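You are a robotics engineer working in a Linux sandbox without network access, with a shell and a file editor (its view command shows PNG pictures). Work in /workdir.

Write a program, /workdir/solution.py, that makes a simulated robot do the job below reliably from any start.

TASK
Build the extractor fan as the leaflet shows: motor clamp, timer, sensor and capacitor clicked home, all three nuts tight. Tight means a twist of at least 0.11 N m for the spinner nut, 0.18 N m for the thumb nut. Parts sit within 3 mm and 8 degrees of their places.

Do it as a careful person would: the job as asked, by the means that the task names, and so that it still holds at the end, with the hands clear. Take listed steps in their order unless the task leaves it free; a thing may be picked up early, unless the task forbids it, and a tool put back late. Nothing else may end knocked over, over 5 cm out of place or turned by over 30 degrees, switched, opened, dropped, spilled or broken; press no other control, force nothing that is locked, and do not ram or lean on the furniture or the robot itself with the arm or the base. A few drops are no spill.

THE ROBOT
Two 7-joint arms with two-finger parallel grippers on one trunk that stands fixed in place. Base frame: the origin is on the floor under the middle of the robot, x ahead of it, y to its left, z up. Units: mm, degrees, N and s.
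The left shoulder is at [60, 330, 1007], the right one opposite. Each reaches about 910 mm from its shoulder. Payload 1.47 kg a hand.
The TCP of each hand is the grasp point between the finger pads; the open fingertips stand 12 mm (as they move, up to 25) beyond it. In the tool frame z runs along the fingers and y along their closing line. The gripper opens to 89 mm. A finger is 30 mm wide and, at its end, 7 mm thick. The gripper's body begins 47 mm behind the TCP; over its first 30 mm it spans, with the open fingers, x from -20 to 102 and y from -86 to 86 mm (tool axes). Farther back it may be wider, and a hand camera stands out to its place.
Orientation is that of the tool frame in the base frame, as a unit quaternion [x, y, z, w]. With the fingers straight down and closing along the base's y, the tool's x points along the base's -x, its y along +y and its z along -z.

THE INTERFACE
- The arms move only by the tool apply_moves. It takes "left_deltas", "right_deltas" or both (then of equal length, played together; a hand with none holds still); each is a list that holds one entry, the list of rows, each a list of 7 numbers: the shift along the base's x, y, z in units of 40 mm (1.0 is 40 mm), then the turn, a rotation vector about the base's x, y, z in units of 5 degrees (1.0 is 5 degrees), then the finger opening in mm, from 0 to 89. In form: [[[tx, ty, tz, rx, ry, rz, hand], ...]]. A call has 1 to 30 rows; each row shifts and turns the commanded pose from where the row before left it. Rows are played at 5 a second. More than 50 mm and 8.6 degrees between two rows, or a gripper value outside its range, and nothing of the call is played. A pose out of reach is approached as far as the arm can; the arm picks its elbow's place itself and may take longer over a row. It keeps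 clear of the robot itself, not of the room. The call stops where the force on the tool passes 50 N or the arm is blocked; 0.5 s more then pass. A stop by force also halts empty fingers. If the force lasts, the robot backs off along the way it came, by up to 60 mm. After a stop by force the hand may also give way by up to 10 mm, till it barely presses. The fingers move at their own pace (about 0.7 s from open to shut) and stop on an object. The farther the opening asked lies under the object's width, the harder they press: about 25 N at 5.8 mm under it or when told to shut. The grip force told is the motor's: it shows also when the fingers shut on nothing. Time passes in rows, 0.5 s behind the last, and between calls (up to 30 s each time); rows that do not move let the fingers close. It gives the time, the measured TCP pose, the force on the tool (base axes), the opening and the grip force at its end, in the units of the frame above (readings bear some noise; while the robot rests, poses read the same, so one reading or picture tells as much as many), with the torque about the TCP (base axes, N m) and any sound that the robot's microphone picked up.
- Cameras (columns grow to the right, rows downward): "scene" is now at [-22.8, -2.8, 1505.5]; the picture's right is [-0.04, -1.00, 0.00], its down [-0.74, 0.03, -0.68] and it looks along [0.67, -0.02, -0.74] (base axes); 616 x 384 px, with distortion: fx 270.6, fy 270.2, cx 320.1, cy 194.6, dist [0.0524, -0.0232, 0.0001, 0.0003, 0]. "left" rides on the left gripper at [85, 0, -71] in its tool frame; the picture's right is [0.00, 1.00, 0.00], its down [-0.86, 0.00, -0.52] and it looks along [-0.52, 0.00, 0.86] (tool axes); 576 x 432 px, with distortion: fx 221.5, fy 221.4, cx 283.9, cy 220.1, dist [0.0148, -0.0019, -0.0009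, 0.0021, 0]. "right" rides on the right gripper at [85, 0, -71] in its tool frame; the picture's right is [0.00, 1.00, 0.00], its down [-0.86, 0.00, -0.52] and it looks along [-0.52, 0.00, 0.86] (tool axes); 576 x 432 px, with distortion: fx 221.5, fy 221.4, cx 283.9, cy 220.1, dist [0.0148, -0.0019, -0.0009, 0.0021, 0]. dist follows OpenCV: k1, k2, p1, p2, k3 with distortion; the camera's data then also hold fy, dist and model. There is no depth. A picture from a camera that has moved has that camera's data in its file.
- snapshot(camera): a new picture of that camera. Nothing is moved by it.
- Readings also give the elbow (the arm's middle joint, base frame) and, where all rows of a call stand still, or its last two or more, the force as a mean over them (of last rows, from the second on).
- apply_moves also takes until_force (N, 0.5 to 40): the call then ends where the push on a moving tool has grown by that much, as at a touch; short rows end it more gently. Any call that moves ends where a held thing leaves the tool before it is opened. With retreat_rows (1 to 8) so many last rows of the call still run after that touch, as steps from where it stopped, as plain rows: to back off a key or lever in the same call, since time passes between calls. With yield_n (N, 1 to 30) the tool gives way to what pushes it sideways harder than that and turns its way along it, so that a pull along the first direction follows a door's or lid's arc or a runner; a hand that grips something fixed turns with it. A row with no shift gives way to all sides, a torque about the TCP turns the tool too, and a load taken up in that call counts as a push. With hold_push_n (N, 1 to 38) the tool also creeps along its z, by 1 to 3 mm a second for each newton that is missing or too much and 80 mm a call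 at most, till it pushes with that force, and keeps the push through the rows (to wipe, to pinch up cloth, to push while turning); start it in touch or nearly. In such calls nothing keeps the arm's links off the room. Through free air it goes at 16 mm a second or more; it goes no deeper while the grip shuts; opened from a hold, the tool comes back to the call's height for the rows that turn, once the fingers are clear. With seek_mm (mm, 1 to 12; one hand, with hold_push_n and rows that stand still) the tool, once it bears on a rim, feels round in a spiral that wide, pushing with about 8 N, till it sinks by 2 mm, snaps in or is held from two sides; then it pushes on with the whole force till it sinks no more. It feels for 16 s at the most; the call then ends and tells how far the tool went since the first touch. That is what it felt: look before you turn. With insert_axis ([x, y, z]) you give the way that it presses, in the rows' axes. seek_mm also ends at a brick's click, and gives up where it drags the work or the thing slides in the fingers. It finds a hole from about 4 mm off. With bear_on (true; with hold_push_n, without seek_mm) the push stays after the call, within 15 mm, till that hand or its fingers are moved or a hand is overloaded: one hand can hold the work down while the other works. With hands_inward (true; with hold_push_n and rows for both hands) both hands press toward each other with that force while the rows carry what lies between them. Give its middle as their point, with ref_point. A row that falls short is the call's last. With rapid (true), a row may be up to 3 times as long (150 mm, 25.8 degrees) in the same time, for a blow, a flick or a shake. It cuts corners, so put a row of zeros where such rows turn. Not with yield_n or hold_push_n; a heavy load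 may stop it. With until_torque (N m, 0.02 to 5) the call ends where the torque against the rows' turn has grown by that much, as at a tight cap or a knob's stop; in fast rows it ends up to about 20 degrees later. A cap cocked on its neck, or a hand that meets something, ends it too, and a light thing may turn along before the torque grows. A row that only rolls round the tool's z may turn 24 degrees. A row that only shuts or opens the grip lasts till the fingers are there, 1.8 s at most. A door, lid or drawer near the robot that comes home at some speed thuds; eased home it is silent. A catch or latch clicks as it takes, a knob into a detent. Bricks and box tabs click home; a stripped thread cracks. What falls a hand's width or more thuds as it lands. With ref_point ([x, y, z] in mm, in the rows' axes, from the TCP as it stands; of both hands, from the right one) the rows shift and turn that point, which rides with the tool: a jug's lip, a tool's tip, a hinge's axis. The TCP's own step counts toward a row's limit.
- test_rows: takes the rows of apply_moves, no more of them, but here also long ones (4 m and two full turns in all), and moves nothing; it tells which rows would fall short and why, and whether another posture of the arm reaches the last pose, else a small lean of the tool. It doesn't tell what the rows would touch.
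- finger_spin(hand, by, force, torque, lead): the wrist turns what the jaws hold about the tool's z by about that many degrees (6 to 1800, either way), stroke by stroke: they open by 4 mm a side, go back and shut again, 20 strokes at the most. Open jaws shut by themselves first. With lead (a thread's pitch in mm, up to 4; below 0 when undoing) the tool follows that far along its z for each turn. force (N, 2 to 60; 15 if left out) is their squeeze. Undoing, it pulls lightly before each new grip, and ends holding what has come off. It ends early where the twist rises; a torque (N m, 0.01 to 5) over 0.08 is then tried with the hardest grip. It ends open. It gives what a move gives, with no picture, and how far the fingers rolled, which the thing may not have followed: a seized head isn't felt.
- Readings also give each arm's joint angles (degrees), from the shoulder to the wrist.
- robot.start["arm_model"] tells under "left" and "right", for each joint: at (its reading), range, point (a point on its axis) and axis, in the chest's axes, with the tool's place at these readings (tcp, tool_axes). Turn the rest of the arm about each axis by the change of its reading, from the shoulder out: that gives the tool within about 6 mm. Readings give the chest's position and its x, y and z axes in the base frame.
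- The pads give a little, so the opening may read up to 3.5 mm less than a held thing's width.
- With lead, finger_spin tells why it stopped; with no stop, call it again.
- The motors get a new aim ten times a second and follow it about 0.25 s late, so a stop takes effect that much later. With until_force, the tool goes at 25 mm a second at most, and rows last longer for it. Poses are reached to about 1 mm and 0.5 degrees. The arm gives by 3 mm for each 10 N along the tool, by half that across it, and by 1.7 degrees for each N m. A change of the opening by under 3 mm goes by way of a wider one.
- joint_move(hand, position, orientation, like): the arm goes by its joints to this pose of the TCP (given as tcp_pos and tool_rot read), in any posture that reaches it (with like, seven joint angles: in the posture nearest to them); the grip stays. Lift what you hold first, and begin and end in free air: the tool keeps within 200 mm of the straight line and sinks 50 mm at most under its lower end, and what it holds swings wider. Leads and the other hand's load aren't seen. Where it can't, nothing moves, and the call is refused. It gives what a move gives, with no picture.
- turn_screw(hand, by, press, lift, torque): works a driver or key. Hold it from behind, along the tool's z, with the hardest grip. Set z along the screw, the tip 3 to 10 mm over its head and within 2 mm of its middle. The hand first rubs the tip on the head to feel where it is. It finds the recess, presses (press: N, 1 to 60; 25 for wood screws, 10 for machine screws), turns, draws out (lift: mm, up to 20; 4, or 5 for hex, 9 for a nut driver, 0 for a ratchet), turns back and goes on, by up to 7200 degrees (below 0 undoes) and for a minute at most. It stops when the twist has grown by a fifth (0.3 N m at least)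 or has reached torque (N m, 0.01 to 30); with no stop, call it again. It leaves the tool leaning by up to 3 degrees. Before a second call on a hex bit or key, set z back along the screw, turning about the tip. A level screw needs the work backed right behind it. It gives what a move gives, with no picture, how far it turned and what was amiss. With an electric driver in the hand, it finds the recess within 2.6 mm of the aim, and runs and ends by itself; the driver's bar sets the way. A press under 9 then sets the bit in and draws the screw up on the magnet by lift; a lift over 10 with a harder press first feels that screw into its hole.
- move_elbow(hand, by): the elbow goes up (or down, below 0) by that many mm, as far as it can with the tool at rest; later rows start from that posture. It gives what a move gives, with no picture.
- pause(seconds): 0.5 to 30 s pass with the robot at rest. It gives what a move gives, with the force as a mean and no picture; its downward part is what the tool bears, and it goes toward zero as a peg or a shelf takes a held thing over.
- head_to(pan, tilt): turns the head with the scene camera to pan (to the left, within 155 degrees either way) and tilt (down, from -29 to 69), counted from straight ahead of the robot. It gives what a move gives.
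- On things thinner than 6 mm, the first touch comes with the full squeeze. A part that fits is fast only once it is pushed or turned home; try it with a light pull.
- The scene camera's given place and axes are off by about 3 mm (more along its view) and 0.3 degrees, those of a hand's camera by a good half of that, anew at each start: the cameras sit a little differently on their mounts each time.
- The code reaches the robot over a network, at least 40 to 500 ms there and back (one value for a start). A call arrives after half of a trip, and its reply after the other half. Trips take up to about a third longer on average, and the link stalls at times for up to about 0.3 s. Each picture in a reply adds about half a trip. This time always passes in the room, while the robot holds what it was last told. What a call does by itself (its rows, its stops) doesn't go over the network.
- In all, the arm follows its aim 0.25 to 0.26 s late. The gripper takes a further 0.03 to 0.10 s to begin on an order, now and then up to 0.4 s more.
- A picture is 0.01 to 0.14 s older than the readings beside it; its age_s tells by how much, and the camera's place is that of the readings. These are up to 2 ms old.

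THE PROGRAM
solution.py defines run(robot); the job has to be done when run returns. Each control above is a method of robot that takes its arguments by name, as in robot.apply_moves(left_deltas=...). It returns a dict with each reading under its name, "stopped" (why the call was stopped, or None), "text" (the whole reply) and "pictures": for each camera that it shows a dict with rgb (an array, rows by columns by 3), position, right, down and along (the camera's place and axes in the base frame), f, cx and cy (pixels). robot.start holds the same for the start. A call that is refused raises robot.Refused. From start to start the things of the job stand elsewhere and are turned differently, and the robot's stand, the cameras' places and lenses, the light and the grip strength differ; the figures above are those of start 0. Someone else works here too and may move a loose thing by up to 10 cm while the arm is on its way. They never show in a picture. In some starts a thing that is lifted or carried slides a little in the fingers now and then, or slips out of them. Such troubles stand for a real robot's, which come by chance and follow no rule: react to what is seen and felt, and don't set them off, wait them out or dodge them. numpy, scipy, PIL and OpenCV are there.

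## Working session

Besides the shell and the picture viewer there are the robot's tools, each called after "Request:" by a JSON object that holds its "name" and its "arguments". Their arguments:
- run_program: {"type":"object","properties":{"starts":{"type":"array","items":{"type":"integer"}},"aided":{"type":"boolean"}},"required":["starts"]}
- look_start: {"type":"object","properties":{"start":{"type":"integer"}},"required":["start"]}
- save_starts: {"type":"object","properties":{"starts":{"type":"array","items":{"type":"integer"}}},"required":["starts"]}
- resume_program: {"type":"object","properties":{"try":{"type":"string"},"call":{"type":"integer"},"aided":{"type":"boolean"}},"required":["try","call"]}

Start 0 reads:
t: 0.0
left_tcp_pos: [441.4, 139.3, 1017.1]
left_tool_rot: [0.0, 1.0, 0.0, 0.0]
left_force: [0.6, -0.2, -0.4]
left_moment: [0.0, -0.01, 0.04]
left_opening: 88.7
left_gripper_force: 0.2
left_joint angles: [40.2, -10.1, -12.7, 119.3, -2.3, 70.6, -151.5]
left_elbow: [67.2, 339.0, 1302.9]
right_tcp_pos: [428.3, -175.6, 1016.3]
right_tool_rot: [0.0, 1.0, 0.0, 0.0]
right_force: [0.8, -0.4, -0.1]
right_moment: [-0.01, -0.02, 0.01]
right_opening: 88.6
right_gripper_force: 0.0
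right_joint angles: [82.2, -25.6, -50.3, 123.6, -20.2, 74.3, -139.6]
right_elbow: [83.3, -432.5, 1288.3]
chest position: [-0.1, 0.2, 1007.0]
chest axes: [[1.0, -0.0002, 0.0], [0.0002, 1.0, 0.0], [0.0, 0.0, 1.0]]
head pan, tilt: [-2.0, 47.5]
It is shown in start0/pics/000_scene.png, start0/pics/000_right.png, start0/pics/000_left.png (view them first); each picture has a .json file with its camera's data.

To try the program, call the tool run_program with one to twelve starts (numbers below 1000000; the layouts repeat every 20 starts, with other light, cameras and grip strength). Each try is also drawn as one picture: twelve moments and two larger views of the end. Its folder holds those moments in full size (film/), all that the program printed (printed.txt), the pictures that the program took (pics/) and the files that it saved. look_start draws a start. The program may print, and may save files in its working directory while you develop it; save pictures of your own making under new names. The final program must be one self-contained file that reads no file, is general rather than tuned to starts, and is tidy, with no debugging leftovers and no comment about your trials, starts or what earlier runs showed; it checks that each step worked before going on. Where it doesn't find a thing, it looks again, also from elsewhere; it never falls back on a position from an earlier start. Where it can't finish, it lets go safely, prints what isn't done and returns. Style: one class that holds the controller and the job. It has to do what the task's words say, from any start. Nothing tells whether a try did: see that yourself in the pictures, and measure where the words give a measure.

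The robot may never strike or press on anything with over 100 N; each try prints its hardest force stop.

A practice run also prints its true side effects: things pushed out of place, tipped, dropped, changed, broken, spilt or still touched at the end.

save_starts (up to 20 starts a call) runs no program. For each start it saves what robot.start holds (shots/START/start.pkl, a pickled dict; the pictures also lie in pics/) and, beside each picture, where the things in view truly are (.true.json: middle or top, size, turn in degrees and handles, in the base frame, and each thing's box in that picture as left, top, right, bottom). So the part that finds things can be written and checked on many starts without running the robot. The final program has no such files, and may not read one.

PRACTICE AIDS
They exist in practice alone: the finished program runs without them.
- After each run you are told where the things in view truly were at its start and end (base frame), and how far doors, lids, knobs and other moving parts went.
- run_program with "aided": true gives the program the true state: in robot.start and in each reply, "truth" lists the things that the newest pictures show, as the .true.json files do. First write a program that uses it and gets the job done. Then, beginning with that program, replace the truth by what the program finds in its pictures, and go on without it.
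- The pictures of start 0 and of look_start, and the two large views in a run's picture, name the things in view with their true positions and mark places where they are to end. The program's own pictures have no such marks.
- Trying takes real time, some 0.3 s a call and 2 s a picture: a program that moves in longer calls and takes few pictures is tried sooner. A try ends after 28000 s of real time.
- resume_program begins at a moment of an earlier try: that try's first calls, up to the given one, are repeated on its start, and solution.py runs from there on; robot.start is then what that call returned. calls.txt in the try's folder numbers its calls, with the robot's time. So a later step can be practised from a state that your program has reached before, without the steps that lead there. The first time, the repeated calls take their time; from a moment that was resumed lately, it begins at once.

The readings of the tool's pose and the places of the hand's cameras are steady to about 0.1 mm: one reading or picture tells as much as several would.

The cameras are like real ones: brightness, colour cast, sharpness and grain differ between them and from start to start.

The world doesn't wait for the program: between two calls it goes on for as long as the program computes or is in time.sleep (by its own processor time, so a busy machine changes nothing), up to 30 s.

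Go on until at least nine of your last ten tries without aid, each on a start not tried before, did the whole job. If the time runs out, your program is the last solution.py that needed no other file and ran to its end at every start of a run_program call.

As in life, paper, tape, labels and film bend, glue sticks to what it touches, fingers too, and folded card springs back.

```bash
cd /workdir; ls -laR . | head -50; cat start0/pics/*.json; nproc; free -g; python3 -c "import cv2, scipy, numpy; print(cv2.__version__, scipy.__version__, numpy.__version__)"
```

```text
.:
total 16
drwxr-xr-x  4 agent agent 4096 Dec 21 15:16 .
drwxr-xr-x 22 root  root  4096 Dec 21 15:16 ..
drwxr-xr-x  2 agent agent 4096 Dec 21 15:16 pics
drwxr-xr-x  3 agent agent 4096 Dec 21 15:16 start0

./pics:
total 8
drwxr-xr-x 2 agent agent 4096 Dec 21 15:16 .
drwxr-xr-x 4 agent agent 4096 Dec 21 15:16 ..

./start0:
total 12
drwxr-xr-x 3 agent agent 4096 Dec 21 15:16 .
drwxr-xr-x 4 agent agent 4096 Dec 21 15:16 ..
drwxr-xr-x 2 agent agent 4096 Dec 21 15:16 pics

./start0/pics:
total 856
drwxr-xr-x 2 agent agent   4096 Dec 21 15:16 .
drwxr-xr-x 3 agent agent   4096 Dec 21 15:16 ..
-rw-r--r-- 1 agent agent    270 Jan  1  1970 000_left.json
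-rw-r--r-- 1 agent agent 287252 Jan  1  1970 000_left.png
-rw-r--r-- 1 agent agent    273 Jan  1  1970 000_right.json
-rw-r--r-- 1 agent agent 282819 Jan  1  1970 000_right.png
-rw-r--r-- 1 agent agent    273 Jan  1  1970 000_scene.json
-rw-r--r-- 1 agent agent 276557 Jan  1  1970 000_scene.png
{"position": [356.1, 140.6, 1088.2], "right": [0.0007, 1.0, 0.0011], "down": [0.855, -0.0011, 0.5186], "along": [0.5186, 0.0005, -0.855], "f": 221.5, "cx": 283.9, "cy": 220.1, "fy": 221.4, "dist": [0.0148, -0.0019, -0.0009, 0.0021, 0], "model": "radial", "age_s": 0.127}{"position": [342.3, -176.1, 1086.3], "right": [0.0008, 1.0, 0.0013], "down": [0.8551, -0.0014, 0.5183], "along": [0.5183, 0.0007, -0.8551], "f": 221.5, "cx": 283.9, "cy": 220.1, "fy": 221.4, "dist": [0.0148, -0.0019, -0.0009, 0.0021, 0], "model": "radial", "age_s": 0.132}{"position": [-22.8, -2.8, 1505.5], "right": [-0.0356, -0.9994, 0.0], "down": [-0.7372, 0.0263, -0.6752], "along": [0.6748, -0.024, -0.7376], "f": 270.6, "cx": 320.1, "cy": 194.6, "fy": 270.2, "dist": [0.0524, -0.0232, 0.0001, 0.0003, 0], "model": "radial", "age_s": 0.105}2
               total        used        free      shared  buff/cache   available
Mem:               3           0           3           0           0           3
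Swap:              0           0           0
4.12.0 1.16.1 2.3.5
```

View /workdir/start0/pics/000_scene.png

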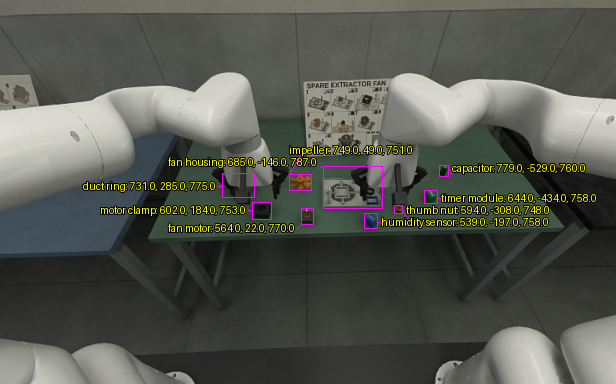

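View /workdir/start0/pics/000_right.png

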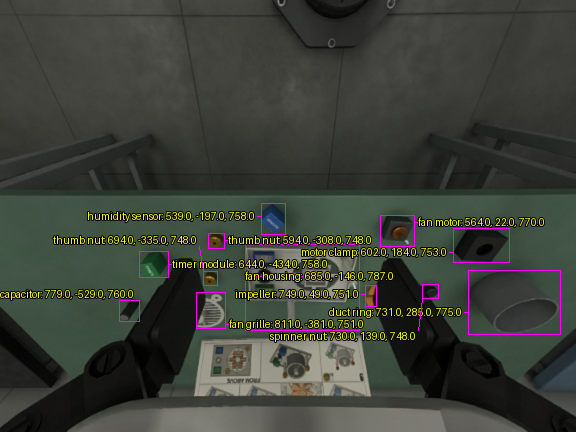

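View /workdir/start0/pics/000_left.png

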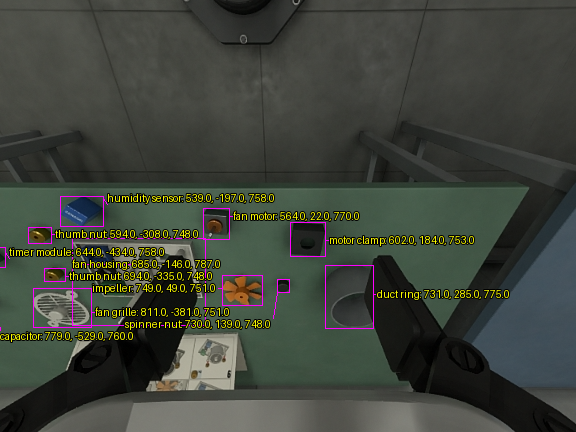

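Request:
{"name": "save_starts", "arguments": {"starts": [0,1,2,3,4,5,6,7,8,9,10,11,12,13,14,15,16,17,18,19]}}

```text
shots/0: start.pkl, pics/000_scene.true.json, pics/000_right.true.json, pics/000_left.true.json
shots/1: start.pkl, pics/000_scene.true.json, pics/000_right.true.json, pics/000_left.true.json
shots/2: start.pkl, pics/000_scene.true.json, pics/000_right.true.json, pics/000_left.true.json
shots/3: start.pkl, pics/000_scene.true.json, pics/000_right.true.json, pics/000_left.true.json
shots/4: start.pkl, pics/000_scene.true.json, pics/000_right.true.json, pics/000_left.true.json
shots/5: start.pkl, pics/000_scene.true.json, pics/000_right.true.json, pics/000_left.true.json
shots/6: start.pkl, pics/000_scene.true.json, pics/000_right.true.json, pics/000_left.true.json
shots/7: start.pkl, pics/000_scene.true.json, pics/000_right.true.json, pics/000_left.true.json
shots/8: start.pkl, pics/000_scene.true.json, pics/000_right.true.json, pics/000_left.true.json
shots/9: start.pkl, pics/000_scene.true.json, pics/000_right.true.json, pics/000_left.true.json
shots/10: start.pkl, pics/000_scene.true.json, pics/000_right.true.json, pics/000_left.true.json
shots/11: start.pkl, pics/000_scene.true.json, pics/000_right.true.json, pics/000_left.true.json
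shots/12: start.pkl, pics/000_scene.true.json, pics/000_right.true.json, pics/000_left.true.json
shots/13: start.pkl, pics/000_scene.true.json, pics/000_right.true.json, pics/000_left.true.json
shots/14: start.pkl, pics/000_scene.true.json, pics/000_right.true.json, pics/000_left.true.json
shots/15: start.pkl, pics/000_scene.true.json, pics/000_right.true.json, pics/000_left.true.json
shots/16: start.pkl, pics/000_scene.true.json, pics/000_right.true.json, pics/000_left.true.json
shots/17: start.pkl, pics/000_scene.true.json, pics/000_right.true.json, pics/000_left.true.json
shots/18: start.pkl, pics/000_scene.true.json, pics/000_right.true.json, pics/000_left.true.json
shots/19: start.pkl, pics/000_scene.true.json, pics/000_right.true.json, pics/000_left.true.json
```

Request:
{"name": "look_start", "arguments": {"start": 1}}

```text
t: 0.0
left_tcp_pos: [470.4, 137.3, 1059.6]
left_tool_rot: [0.0, 1.0, 0.0, 0.0]
left_force: [0.1, -0.2, 0.2]
left_moment: [0.0, -0.02, 0.01]
left_opening: 88.9
left_gripper_force: 0.1
left_joint angles: [22.2, -5.1, 2.9, 107.3, 0.3, 77.8, -155.1]
left_elbow: [80.8, 319.0, 1302.8]
right_tcp_pos: [372.2, -275.2, 1100.8]
right_tool_rot: [0.0, 1.0, 0.0, 0.0]
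right_force: [0.7, -0.5, 0.2]
right_moment: [0.01, 0.01, -0.02]
right_opening: 88.8
right_gripper_force: 0.0
right_joint angles: [73.2, -45.9, -38.9, 121.5, -27.0, 96.5, -139.4]
right_elbow: [37.8, -514.8, 1239.9]
chest position: [-0.1, -0.0, 1007.1]
chest axes: [[1.0, -0.0002, 0.0], [0.0002, 1.0, 0.0], [0.0, 0.0, 1.0]]
head pan, tilt: [-15.9, 50.8]
pictures: runs/002_start1/pics/000_scene.png, runs/002_start1/pics/000_right.png, runs/002_start1/pics/000_left.png
```

```bash
cd /workdir; cat shots/0/pics/000_right.true.json; echo; python3 -c "
import pickle
s=pickle.load(open('shots/0/start.pkl','rb'))
for k,v in s.items():
    if k=='pictures':
        for c,p in v.items(): print(c,{a:(b.shape if hasattr(b,'shape') and a=='rgb' else b) for a,b in p.items()})
    else: print(k,':',v)
"; which gcc g++ cc clang; pip list 2>/dev/null
```

```text
{"time_s": 0.0, "things": [{"name": "fan housing", "centre": [685.0, -146.0, 787.0], "size": [216.0, 148.0, 94.0], "yaw": -92.0, "tilt": 0, "foot_top_z": [740.0, 834.0], "box": [245, 244, 359, 330]}, {"name": "fan motor", "centre": [564.0, 22.0, 770.0], "size": [40.0, 40.0, 60.0], "yaw": 174.0, "tilt": 0, "foot_top_z": [740.0, 800.0], "box": [380, 215, 414, 246]}, {"name": "impeller", "centre": [749.0, 49.0, 751.0], "size": [88.0, 84.0, 22.0], "yaw": 121.0, "tilt": 0, "foot_top_z": [740.0, 762.0], "box": [365, 285, 376, 306]}, {"name": "duct ring", "centre": [731.0, 285.0, 775.0], "size": [108.0, 108.0, 70.0], "yaw": -156.0, "tilt": 0, "foot_top_z": [740.0, 809.0], "box": [468, 270, 560, 334]}, {"name": "fan grille", "centre": [811.0, -381.0, 751.0], "size": [125.0, 125.0, 22.0], "yaw": 92.0, "tilt": 0, "foot_top_z": [740.0, 762.0], "box": [196, 292, 225, 328]}, {"name": "motor clamp", "centre": [602.0, 184.0, 753.0], "size": [55.0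, 55.0, 26.0], "yaw": 175.0, "tilt": 0, "foot_top_z": [740.0, 765.0], "box": [453, 228, 509, 262]}, {"name": "timer module", "centre": [644.0, -434.0, 758.0], "size": [34.0, 26.0, 36.0], "yaw": 10.0, "tilt": 0, "foot_top_z": [740.0, 776.0], "box": [139, 251, 168, 277]}, {"name": "humidity sensor", "centre": [539.0, -197.0, 758.0], "size": [34.0, 26.0, 36.0], "yaw": 43.0, "tilt": 0, "foot_top_z": [740.0, 776.0], "box": [261, 203, 285, 234]}, {"name": "capacitor", "centre": [779.0, -529.0, 760.0], "size": [22.0, 22.0, 40.0], "yaw": 155.0, "tilt": 0, "foot_top_z": [740.0, 780.0], "box": [119, 300, 139, 321]}, {"name": "spinner nut", "centre": [730.0, 139.0, 748.0], "size": [26.0, 26.0, 16.0], "yaw": 78.0, "tilt": 0, "foot_top_z": [740.0, 756.0], "box": [422, 284, 438, 298]}, {"name": "thumb nut", "centre": [594.0, -308.0, 748.0], "size": [26.0, 26.0, 16.0], "yaw": -153.0, "tilt": 0, "foot_top_z": [740.0, 756.0], "box": [208, 233, 224, 248]}, {"name": "thumb nut", "centre": [694.0, -335.0, 748.0], "size": [26.0, 26.0, 16.0], "yaw": 65.0, "tilt": 0, "foot_top_z": [740.0, 756.0], "box": [203, 271, 217, 285]}]}
stopped : None
text : t: 0.0
left_tcp_pos: [441.4, 139.3, 1017.1]
left_tool_rot: [0.0, 1.0, 0.0, 0.0]
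left_force: [0.6, -0.2, -0.4]
left_moment: [0.0, -0.01, 0.04]
left_opening: 88.7
left_gripper_force: 0.2
left_joint angles: [40.2, -10.1, -12.7, 119.3, -2.3, 70.6, -151.5]
left_elbow: [67.2, 339.0, 1302.9]
right_tcp_pos: [428.3, -175.6, 1016.3]
right_tool_rot: [0.0, 1.0, 0.0, 0.0]
right_force: [0.8, -0.4, -0.1]
right_moment: [-0.01, -0.02, 0.01]
right_opening: 88.6
right_gripper_force: 0.0
right_joint angles: [82.2, -25.6, -50.3, 123.6, -20.2, 74.3, -139.6]
right_elbow: [83.3, -432.5, 1288.3]
chest position: [-0.1, 0.2, 1007.0]
chest axes: [[1.0, -0.0002, 0.0], [0.0002, 1.0, 0.0], [0.0, 0.0, 1.0]]
head pan, tilt: [-2.0, 47.5]
t : 0.0
left_tcp_pos : [441.4, 139.3, 1017.1]
left_tool_rot : [0.0, 1.0, 0.0, 0.0]
left_force : [0.6, -0.2, -0.4]
left_moment : [0.0, -0.01, 0.04]
left_opening : 88.7
left_gripper_force : 0.2
left_joint angles : [40.2, -10.1, -12.7, 119.3, -2.3, 70.6, -151.5]
left_elbow : [67.2, 339.0, 1302.9]
right_tcp_pos : [428.3, -175.6, 1016.3]
right_tool_rot : [0.0, 1.0, 0.0, 0.0]
right_force : [0.8, -0.4, -0.1]
right_moment : [-0.01, -0.02, 0.01]
right_opening : 88.6
right_gripper_force : 0.0
right_joint angles : [82.2, -25.6, -50.3, 123.6, -20.2, 74.3, -139.6]
right_elbow : [83.3, -432.5, 1288.3]
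chest position : [-0.1, 0.2, 1007.0]
chest axes : [[1.0, -0.0002, 0.0], [0.0002, 1.0, 0.0], [0.0, 0.0, 1.0]]
head pan, tilt : [-2.0, 47.5]
scene {'position': array([ -22.8,   -2.8, 1505.5]), 'right': array([-0.0356, -0.9994,  0.    ]), 'down': array([-0.7372,  0.0263, -0.6752]), 'along': array([ 0.6748, -0.024 , -0.7376]), 'f': 270.6, 'cx': 320.1, 'cy': 194.6, 'fy': 270.2, 'dist': array([ 0.0524, -0.0232,  0.0001,  0.0003,  0.    ]), 'model': 'radial', 'age_s': 0.105, 'rgb': (384, 616, 3)}
right {'position': array([ 342.3, -176.1, 1086.3]), 'right': array([8.0e-04, 1.0e+00, 1.3e-03]), 'down': array([ 0.8551, -0.0014,  0.5183]), 'along': array([ 5.183e-01,  7.000e-04, -8.551e-01]), 'f': 221.5, 'cx': 283.9, 'cy': 220.1, 'fy': 221.4, 'dist': array([ 0.0148, -0.0019, -0.0009,  0.0021,  0.    ]), 'model': 'radial', 'age_s': 0.132, 'rgb': (432, 576, 3)}
left {'position': array([ 356.1,  140.6, 1088.2]), 'right': array([7.0e-04, 1.0e+00, 1.1e-03]), 'down': array([ 0.855 , -0.0011,  0.5186]), 'along': array([ 5.186e-01,  5.000e-04, -8.550e-01]), 'f': 221.5, 'cx': 283.9, 'cy': 220.1, 'fy': 221.4, 'dist': array([ 0.0148, -0.0019, -0.0009,  0.0021,  0.    ]), 'model': 'radial', 'age_s': 0.127, 'rgb': (432, 576, 3)}
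arm_model : {'left': {'at': [40.23, -10.12, -12.65, 119.26, -2.33, 70.63, -151.48], 'range': [[-175.0, 175.0], [-116.0, 118.0], [-175.0, 175.0], [-3.0, 181.0], [-175.0, 175.0], [-95.0, 178.0], [-175.0, 175.0]], 'point': [[60.0, 330.0, 0.0], [60.0, 330.0, 0.0], [20.7, 363.2, 288.4], [66.6, 339.4, 297.4], [374.6, 175.6, 256.9], [374.6, 175.6, 256.9], [441.3, 139.3, 159.9]], 'axis': [[0.0, 0.0, -1.0], [0.6458, 0.7635, 0.0], [0.1341, -0.1134, -0.9845], [0.4655, 0.8842, -0.0385], [-0.8287, 0.4507, 0.3317], [0.4778, 0.8785, 0.0], [0.0, 0.0, 1.0]], 'slides': [False, False, False, False, False, False, False], 'tcp': [441.3, 139.3, 10.1], 'tool_axes': [[-1.0, 0.0003, 0.0], [0.0003, 1.0, 0.0], [0.0, 0.0, -1.0]]}, 'right': {'at': [82.15, -25.59, -50.35, 123.64, -20.22, 74.33, -139.58], 'range': [[-175.0, 175.0], [-116.0, 118.0], [-175.0, 175.0], [-3.0, 181.0], [-175.0, 175.0], [-95.0, 178.0], [-175.0, 175.0]], 'point': [[60.0, -330.0, 0.0], [60.0, -330.0, 0.0], [42.7, -455.4, 264.3], [86.9, -431.0, 278.7], [370.3, -224.8, 256.2], [370.3, -224.8, 256.2], [428.2, -175.6, 159.2]], 'axis': [[0.0, 0.0, 1.0], [-0.9906, 0.1365, 0.0], [-0.059, -0.4279, 0.9019], [-0.5373, 0.775, 0.3326], [0.7331, 0.6242, -0.2702], [-0.6483, 0.7614, -0.0002], [0.0001, -0.0001, -1.0]], 'slides': [False, False, False, False, False, False, False], 'tcp': [428.2, -175.6, 9.4], 'tool_axes': [[-1.0, 0.0002, -0.0001], [0.0002, 1.0, -0.0001], [0.0001, -0.0001, -1.0]]}}which: no gcc in (/usr/local/sbin:/usr/local/bin:/usr/sbin:/usr/bin:/sbin:/bin)
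which: no g++ in (/usr/local/sbin:/usr/local/bin:/usr/sbin:/usr/bin:/sbin:/bin)
which: no cc in (/usr/local/sbin:/usr/local/bin:/usr/sbin:/usr/bin:/sbin:/bin)
which: no clang in (/usr/local/sbin:/usr/local/bin:/usr/sbin:/usr/bin:/sbin:/bin)
```

View /workdir/runs/002_start1/pics/000_scene.png

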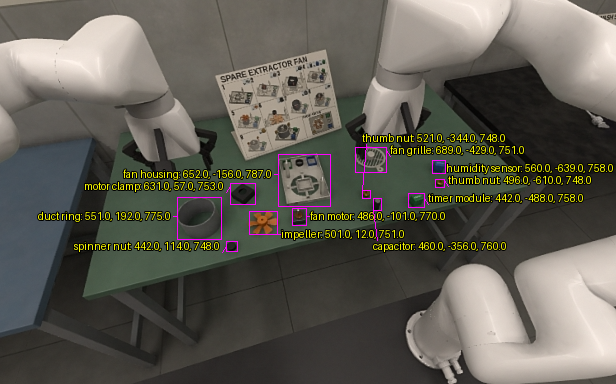

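```bash
cd /workdir; mkdir -p dev; cat > dev/layouts.py <<'E'
import json,glob,pickle,numpy as np
def truth(s):
    T={}
    for c in ('scene','left','right'):
        for t in json.load(open(f'/workdir/shots/{s}/pics/000_{c}.true.json'))['things']:
            T[(t['name'],tuple(t['centre']))]=t
    return list(T.values())
if __name__=='__main__':
  for s in range(20):
    st=pickle.load(open(f'shots/{s}/start.pkl','rb'))
    print('---',s,st['left_tcp_pos'],st['right_tcp_pos'],st['head pan, tilt'],st['pictures']['left']['f'],st['pictures']['scene']['f'], st['chest position'])
    print('; '.join(f"{t['name']} {[int(x) for x in t['centre']]} y{t['yaw']:.0f}"+(f" T{t['tilt']}" if t['tilt'] else '') for t in sorted(truth(s),key=lambda t:t['name'])))
E
python3 dev/layouts.py; python3 - <<'E'
import sys; sys.path.insert(0,'/workdir/dev')
from layouts import *
import collections
d=collections.defaultdict(set)
for s in range(20):
    for t in truth(s): d[t['name']].add(tuple(t['size'])); d['keys']|=set(t.keys())
for k,v in d.items(): print(k,v)
E
```

```text
--- 0 [441.4, 139.3, 1017.1] [428.3, -175.6, 1016.3] [-2.0, 47.5] 221.5 270.6 [-0.1, 0.2, 1007.0]
capacitor [779, -529, 760] y155; duct ring [731, 285, 775] y-156; fan grille [811, -381, 751] y92; fan housing [685, -146, 787] y-92; fan motor [564, 22, 770] y174; humidity sensor [539, -197, 758] y43; impeller [749, 49, 751] y121; motor clamp [602, 184, 753] y175; spinner nut [730, 139, 748] y78; thumb nut [594, -308, 748] y-153; thumb nut [694, -335, 748] y65; timer module [644, -434, 758] y10
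--- 1 [470.4, 137.3, 1059.6] [372.2, -275.2, 1100.8] [-15.9, 50.8] 221.5 286.0 [-0.1, -0.0, 1007.1]
capacitor [460, -356, 760] y175; duct ring [551, 192, 775] y145; fan grille [689, -429, 751] y-37; fan housing [652, -156, 787] y-4; fan motor [486, -101, 770] y-99; humidity sensor [560, -639, 758] y61; impeller [501, 12, 751] y79; motor clamp [631, 57, 753] y130; spinner nut [442, 114, 748] y8; thumb nut [521, -344, 748] y-130; thumb nut [496, -610, 748] y-84; timer module [442, -488, 758] y95
--- 2 [423.0, 187.5, 1013.0] [412.4, -210.3, 1024.6] [-7.3, 51.4] 221.5 275.1 [0.0, -0.0, 1007.0]
capacitor [634, -500, 760] y55; duct ring [704, 316, 775] y-166; fan grille [747, -359, 751] y88; fan housing [597, -96, 787] y-82; fan motor [466, 268, 770] y4; humidity sensor [714, -583, 758] y-154; impeller [677, 109, 751] y-101; motor clamp [509, 88, 753] y-68; spinner nut [564, 221, 748] y-133; thumb nut [776, -155, 748] y93; thumb nut [516, -405, 748] y-29; timer module [546, -345, 758] y-72
--- 3 [371.5, 123.7, 1102.6] [399.4, -233.5, 1043.9] [-6.5, 47.4] 221.5 321.8 [0.1, -0.1, 1007.0]
capacitor [814, -498, 760] y-127; duct ring [696, 337, 775] y-66; fan grille [607, -404, 751] y106; fan housing [631, -143, 787] y85; fan motor [499, 25, 770] y20; humidity sensor [522, -529, 758] y-136; impeller [741, 112, 751] y131; motor clamp [574, 346, 753] y-100; spinner nut [591, 19, 748] y-107; thumb nut [516, -234, 748] y83; thumb nut [730, -310, 748] y12; timer module [846, -385, 758] y38
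--- 4 [363.8, 286.4, 1115.9] [380.6, -91.4, 1063.7] [8.8, 48.9] 221.5 288.7 [-0.0, -0.0, 1006.9]
capacitor [483, -182, 760] y-166; duct ring [599, 420, 775] y-173; fan grille [671, -247, 751] y-67; fan housing [657, -18, 787] y165; fan motor [584, 127, 770] y-92; humidity sensor [468, -73, 758] y-133; impeller [694, 194, 751] y64; motor clamp [533, 249, 753] y-110; spinner nut [849, 251, 748] y133; thumb nut [521, -318, 748] y109; thumb nut [521, -236, 748] y180; timer module [459, 43, 758] y56
--- 5 [449.2, 111.4, 1051.0] [401.2, -230.2, 1060.2] [-9.3, 48.5] 221.5 243.2 [-0.0, 0.1, 1007.1]
capacitor [475, -201, 760] y-115; duct ring [700, 267, 775] y-42; fan grille [492, -424, 751] y167; fan housing [667, -162, 787] y1; fan motor [468, -35, 770] y-2; humidity sensor [653, -379, 758] y24; impeller [698, 81, 751] y-113; motor clamp [565, 172, 753] y154; spinner nut [587, 284, 748] y121; thumb nut [663, -274, 748] y116; thumb nut [791, -317, 748] y118; timer module [854, -467, 758] y13
--- 6 [390.3, 31.8, 1078.0] [434.8, -368.4, 1042.2] [-15.8, 50.9] 221.5 291.0 [-0.1, -0.1, 1007.0]
capacitor [519, -374, 760] y153; duct ring [524, 71, 775] y99; fan grille [693, -317, 751] y-19; fan housing [647, -129, 787] y-2; fan motor [702, 250, 770] y32; humidity sensor [444, -549, 758] y-175; impeller [694, 90, 751] y43; motor clamp [489, 202, 753] y-124; spinner nut [466, -172, 748] y113; thumb nut [515, -504, 748] y2; thumb nut [601, -464, 748] y87; timer module [518, -276, 758] y-49
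--- 7 [368.4, 132.5, 1078.3] [408.7, -217.4, 1093.8] [-7.5, 49.4] 221.5 299.8 [-0.0, 0.1, 1007.1]
capacitor [553, -349, 760] y-15; duct ring [693, 202, 775] y-83; fan grille [701, -411, 751] y-163; fan housing [674, -198, 787] y-176; fan motor [516, 168, 770] y-56; humidity sensor [455, -426, 758] y108; impeller [533, -12, 751] y-45; motor clamp [470, -198, 753] y-130; spinner nut [440, 70, 748] y-90; thumb nut [516, -290, 748] y23; thumb nut [536, -477, 748] y-108; timer module [452, -321, 758] y142
--- 8 [399.5, 233.5, 1090.8] [453.5, -92.0, 1026.8] [-3.9, 48.7] 221.5 269.2 [0.1, 0.1, 1007.2]
capacitor [568, -228, 760] y-69; duct ring [731, 407, 775] y2; fan grille [762, -257, 751] y-21; fan housing [603, 10, 787] y35; fan motor [575, 244, 770] y160; humidity sensor [808, -393, 758] y38; impeller [666, 222, 751] y2; motor clamp [542, 369, 753] y99; spinner nut [501, 190, 748] y-82; thumb nut [589, -433, 748] y170; thumb nut [507, -201, 748] y179; timer module [822, -80, 758] y132
--- 9 [440.2, 142.3, 1026.4] [437.6, -234.9, 1100.4] [-6.0, 48.6] 221.5 275.8 [-0.1, -0.2, 1006.9]
capacitor [551, -451, 760] y-119; duct ring [683, 186, 775] y26; fan grille [744, -458, 751] y52; fan housing [640, -187, 787] y9; fan motor [678, 61, 770] y167; humidity sensor [611, -366, 758] y-20; impeller [524, 33, 751] y-6; motor clamp [600, 339, 753] y-139; spinner nut [631, -58, 748] y56; thumb nut [553, -331, 748] y-127; thumb nut [527, -389, 748] y163; timer module [679, -24, 758] y-85
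--- 10 [361.4, 150.6, 1116.1] [447.2, -119.0, 1038.8] [-0.5, 46.4] 221.5 244.3 [0.0, 0.0, 1007.0]
capacitor [517, -363, 760] y-114; duct ring [926, 258, 775] y107; fan grille [762, -301, 751] y85; fan housing [670, -72, 787] y-80; fan motor [822, 77, 770] y19; humidity sensor [574, -272, 758] y-123; impeller [600, 127, 751] y173; motor clamp [621, 421, 753] y20; spinner nut [606, 252, 748] y39; thumb nut [654, -395, 748] y-167; thumb nut [576, -362, 748] y142; timer module [495, -97, 758] y-46
--- 11 [439.7, 143.8, 1048.0] [425.4, -182.3, 1028.7] [-1.7, 50.8] 221.5 316.3 [0.0, 0.0, 1007.1]
capacitor [436, -376, 760] y145; duct ring [710, 278, 775] y-138; fan grille [695, -404, 751] y17; fan housing [647, -156, 787] y117; fan motor [458, -248, 770] y40; humidity sensor [474, -100, 758] y149; impeller [724, 41, 751] y-172; motor clamp [484, 79, 753] y136; spinner nut [467, 155, 748] y-39; thumb nut [527, -477, 748] y-90; thumb nut [856, -469, 748] y26; timer module [567, -365, 758] y138
--- 12 [370.4, 127.3, 1098.0] [411.9, -210.9, 1050.0] [3.0, 49.4] 221.5 319.3 [-0.3, -0.2, 1006.9]
capacitor [651, -497, 760] y84; duct ring [643, 280, 775] y24; fan grille [816, -458, 751] y-12; fan housing [620, -142, 787] y-172; fan motor [581, 78, 770] y131; humidity sensor [707, -398, 758] y-175; impeller [687, 65, 751] y-76; motor clamp [528, 237, 753] y0; spinner nut [493, 17, 748] y-161; thumb nut [635, -614, 748] y-67; thumb nut [708, -311, 748] y-5; timer module [567, -361, 758] y93
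--- 13 [435.8, 156.0, 1068.7] [423.8, -186.3, 1013.4] [-4.6, 52.3] 221.5 299.3 [0.1, 0.0, 1006.9]
capacitor [465, -150, 760] y-66; duct ring [667, 331, 775] y88; fan grille [693, -250, 751] y67; fan housing [497, 13, 787] y100; fan motor [738, 44, 770] y-75; humidity sensor [784, -502, 758] y-134; impeller [666, -80, 751] y70; motor clamp [474, 194, 753] y-116; spinner nut [624, 59, 748] y82; thumb nut [650, -406, 748] y-10; thumb nut [521, -389, 748] y-29; timer module [457, -308, 758] y-126
--- 14 [485.1, 92.3, 1019.2] [366.2, -283.1, 1075.8] [-7.6, 50.7] 221.5 258.6 [0.0, 0.1, 1006.9]
capacitor [560, -478, 760] y-78; duct ring [673, 92, 775] y-39; fan grille [703, -351, 751] y55; fan housing [661, -121, 787] y-83; fan motor [675, 235, 770] y-69; humidity sensor [547, -379, 758] y52; impeller [466, -25, 751] y-166; motor clamp [469, 230, 753] y87; spinner nut [557, 139, 748] y123; thumb nut [452, -149, 748] y-2; thumb nut [482, -242, 748] y-121; timer module [527, -572, 758] y-102
--- 15 [356.7, 161.6, 1092.6] [375.2, -112.1, 1094.6] [-10.0, 52.1] 221.5 249.7 [-0.0, -0.0, 1006.9]
capacitor [527, -492, 760] y-17; duct ring [758, 295, 775] y-106; fan grille [690, -297, 751] y-152; fan housing [649, -25, 787] y90; fan motor [482, -273, 770] y2; humidity sensor [501, -363, 758] y115; impeller [480, -59, 751] y31; motor clamp [481, 252, 753] y74; spinner nut [769, 180, 748] y-43; thumb nut [631, -424, 748] y176; thumb nut [734, -177, 748] y35; timer module [493, -167, 758] y-86
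--- 16 [372.2, 122.0, 1113.8] [339.5, -194.9, 1119.5] [-9.1, 49.2] 221.5 319.8 [0.1, -0.0, 1007.0]
capacitor [661, -498, 760] y-89; duct ring [656, 217, 775] y-63; fan grille [622, -378, 751] y-97; fan housing [626, -149, 787] y-169; fan motor [464, -11, 770] y-8; humidity sensor [483, -579, 758] y-81; impeller [672, 13, 751] y8; motor clamp [559, 48, 753] y-91; spinner nut [476, 224, 748] y24; thumb nut [541, -516, 748] y34; thumb nut [493, -374, 748] y94; timer module [443, -290, 758] y-31
--- 17 [410.2, 213.8, 1079.2] [352.8, -170.2, 1103.2] [-10.4, 50.3] 221.5 305.1 [-0.1, 0.1, 1007.0]
capacitor [698, -335, 760] y-62; duct ring [710, 127, 775] y-33; fan grille [507, -401, 751] y-94; fan housing [624, -97, 787] y-86; fan motor [502, 162, 770] y-81; humidity sensor [545, -292, 758] y162; impeller [478, -25, 751] y99; motor clamp [518, 81, 753] y-107; spinner nut [507, 277, 748] y-17; thumb nut [484, -177, 748] y38; thumb nut [617, -449, 748] y12; timer module [759, -105, 758] y-161
--- 18 [372.2, 121.7, 1080.7] [406.0, -283.8, 1120.1] [-7.3, 49.5] 221.5 246.0 [-0.0, 0.0, 1007.1]
capacitor [464, -419, 760] y134; duct ring [713, 271, 775] y5; fan grille [653, -308, 751] y-94; fan housing [585, -106, 787] y-17; fan motor [542, 302, 770] y86; humidity sensor [763, -362, 758] y-162; impeller [673, 140, 751] y-162; motor clamp [528, 196, 753] y72; spinner nut [756, -12, 748] y81; thumb nut [515, -350, 748] y171; thumb nut [452, -517, 748] y-22; timer module [727, -465, 758] y-26
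--- 19 [432.7, 164.7, 1031.7] [430.3, -170.3, 1041.2] [-10.0, 48.4] 221.5 262.2 [0.0, 0.1, 1007.1]
capacitor [480, -78, 760] y16; duct ring [754, 300, 775] y94; fan grille [653, -334, 751] y-76; fan housing [702, -110, 787] y-78; fan motor [643, 101, 770] y6; humidity sensor [552, -162, 758] y12; impeller [748, 138, 751] y-19; motor clamp [546, 26, 753] y-155; spinner nut [537, 357, 748] y-64; thumb nut [506, -441, 748] y86; thumb nut [534, -263, 748] y-152; timer module [539, -570, 758] y142
fan housing {(216.0, 148.0, 94.0)}
keys {'box', 'yaw', 'size', 'foot_top_z', 'name', 'centre', 'tilt'}
fan motor {(40.0, 40.0, 60.0)}
impeller {(88.0, 84.0, 22.0)}
duct ring {(108.0, 108.0, 70.0)}
fan grille {(125.0, 125.0, 22.0)}
motor clamp {(55.0, 55.0, 26.0)}
timer module {(34.0, 26.0, 36.0)}
humidity sensor {(34.0, 26.0, 36.0)}
capacitor {(22.0, 22.0, 40.0)}
spinner nut {(26.0, 26.0, 16.0)}
thumb nut {(26.0, 26.0, 16.0)}
```

```bash
cd /workdir; python3 - <<'E'
import pickle,numpy as np
from PIL import Image
for g in range(2):
    ims=[pickle.load(open(f'shots/{s}/start.pkl','rb'))['pictures']['scene']['rgb'] for s in range(g*10,g*10+10)]
    ims+= [np.zeros_like(ims[0])]*2
    Image.fromarray(np.vstack([np.hstack(ims[i*3:i*3+3]) for i in range(4)])).save(f'dev/scenes{g}.png')
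E
```

```text
(no output)
```

View /workdir/dev/scenes0.png

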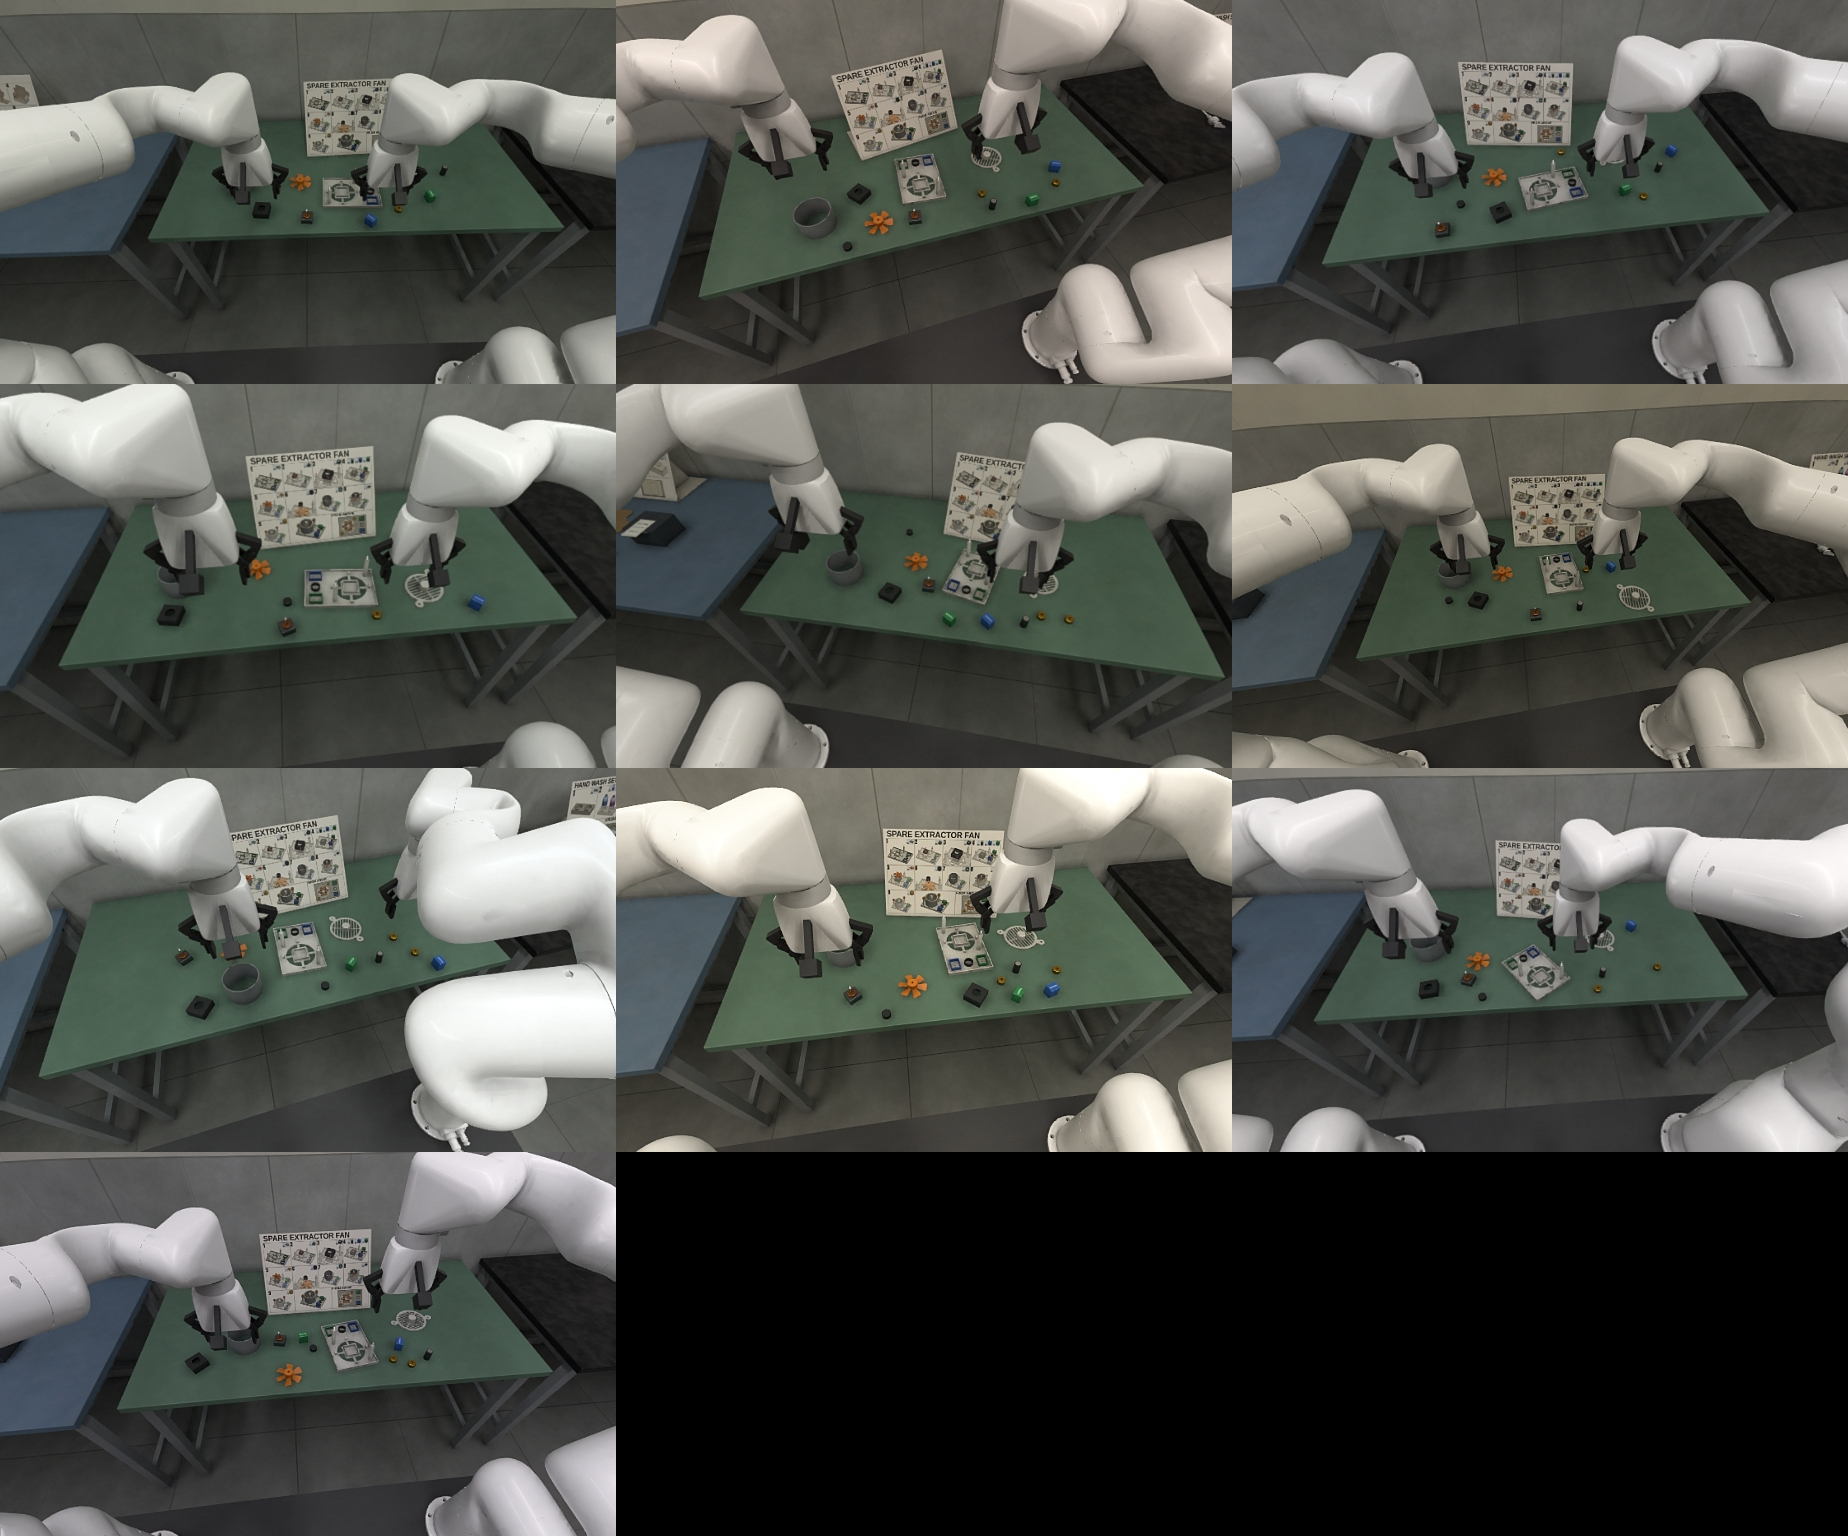

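View /workdir/dev/scenes1.png

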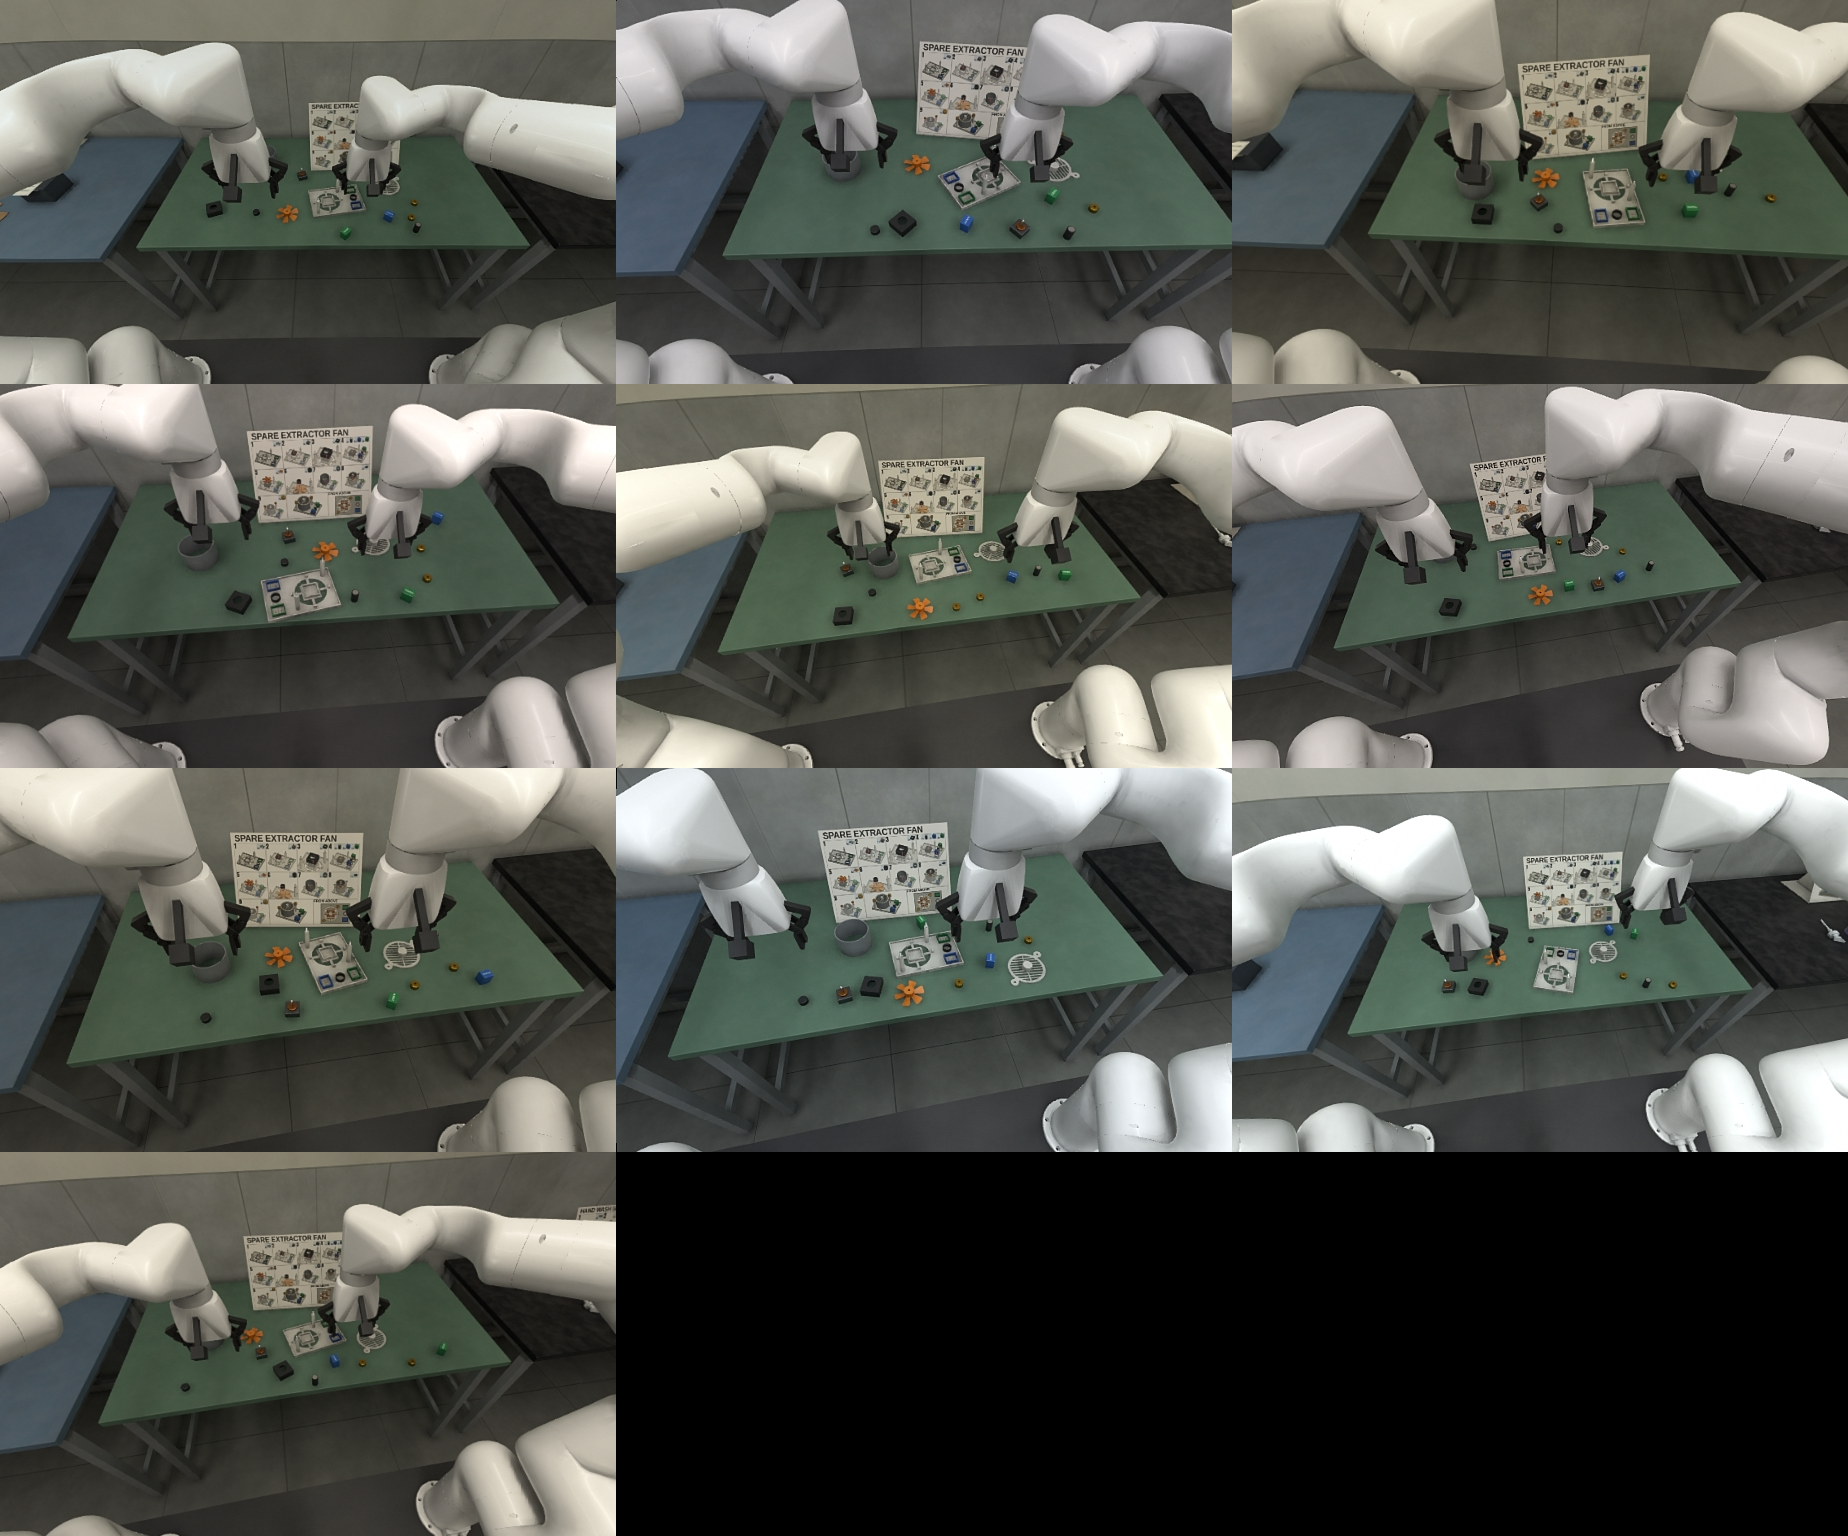

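```bash
cd /workdir; cat > dev/cam.py <<'E'
import numpy as np, cv2, json, pickle
from PIL import Image
def K(p): return np.array([[p['f'],0,p['cx']],[0,p['fy'],p['cy']],[0,0,1.]])
def Rc(p):
    R=np.array([p['right'],p['down'],p['along']],float)
    u,_,v=np.linalg.svd(R); return u@v
def proj(p,X):
    X=np.asarray(X,float); c=(X-np.asarray(p['position']))@Rc(p).T
    x=c[...,0]/c[...,2]; y=c[...,1]/c[...,2]; k1,k2,p1,p2,k3=p['dist']; r=x*x+y*y
    g=1+k1*r+k2*r*r+k3*r**3
    return np.stack([p['f']*(x*g+2*p1*x*y+p2*(r+2*x*x))+p['cx'],p['fy']*(y*g+p1*(r+2*y*y)+2*p2*x*y)+p['cy']],-1)
def ray(p,uv):
    uv=np.asarray(uv,float).reshape(-1,1,2)
    n=cv2.undistortPoints(uv,K(p),np.array(p['dist'],float)).reshape(-1,2)
    return np.c_[n,np.ones(len(n))]@Rc(p)
def onz(p,uv,z):
    d=ray(p,uv); o=np.asarray(p['position'],float)
    return o+d*((z-o[2])/d[:,2])[:,None]
def load(path):
    p=json.load(open(path.replace('.png','.json'))); p['rgb']=np.array(Image.open(path).convert('RGB')); return p
def tri(obs):
    A=np.zeros((3,3));b=np.zeros(3)
    for p,uv in obs:
        d=ray(p,uv)[0]; d/=np.linalg.norm(d); M=np.eye(3)-np.outer(d,d); A+=M; b+=M@np.asarray(p['position'])
    return np.linalg.solve(A,b)
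E
python3 - <<'E'
import sys; sys.path.insert(0,'dev')
from cam import *
s=pickle.load(open('shots/2/start.pkl','rb')); p=s['pictures']['scene']
Image.fromarray(p['rgb'][40:180,210:370]).resize((1280,1120),Image.BICUBIC).save('dev/t.png')
print(onz(p,[[1466-1232,146],[1570-1232,145]],740))
for z in (950,1000,1050): print(onz(p,[[1459-1232,63],[1572-1232,64]],z))
E
```

```text
[[ 872.34222259  230.47721497  740.        ]
 [ 825.7044507  -192.93245993  740.        ]]
[[1133.97038626  222.23849456  950.        ]
 [1071.99063247 -231.29826109  950.        ]]
[[1028.48516127  201.17375764 1000.        ]
 [ 972.13685885 -211.15486102 1000.        ]]
[[ 922.99993628  180.10902071 1050.        ]
 [ 872.28308523 -191.01146096 1050.        ]]
```

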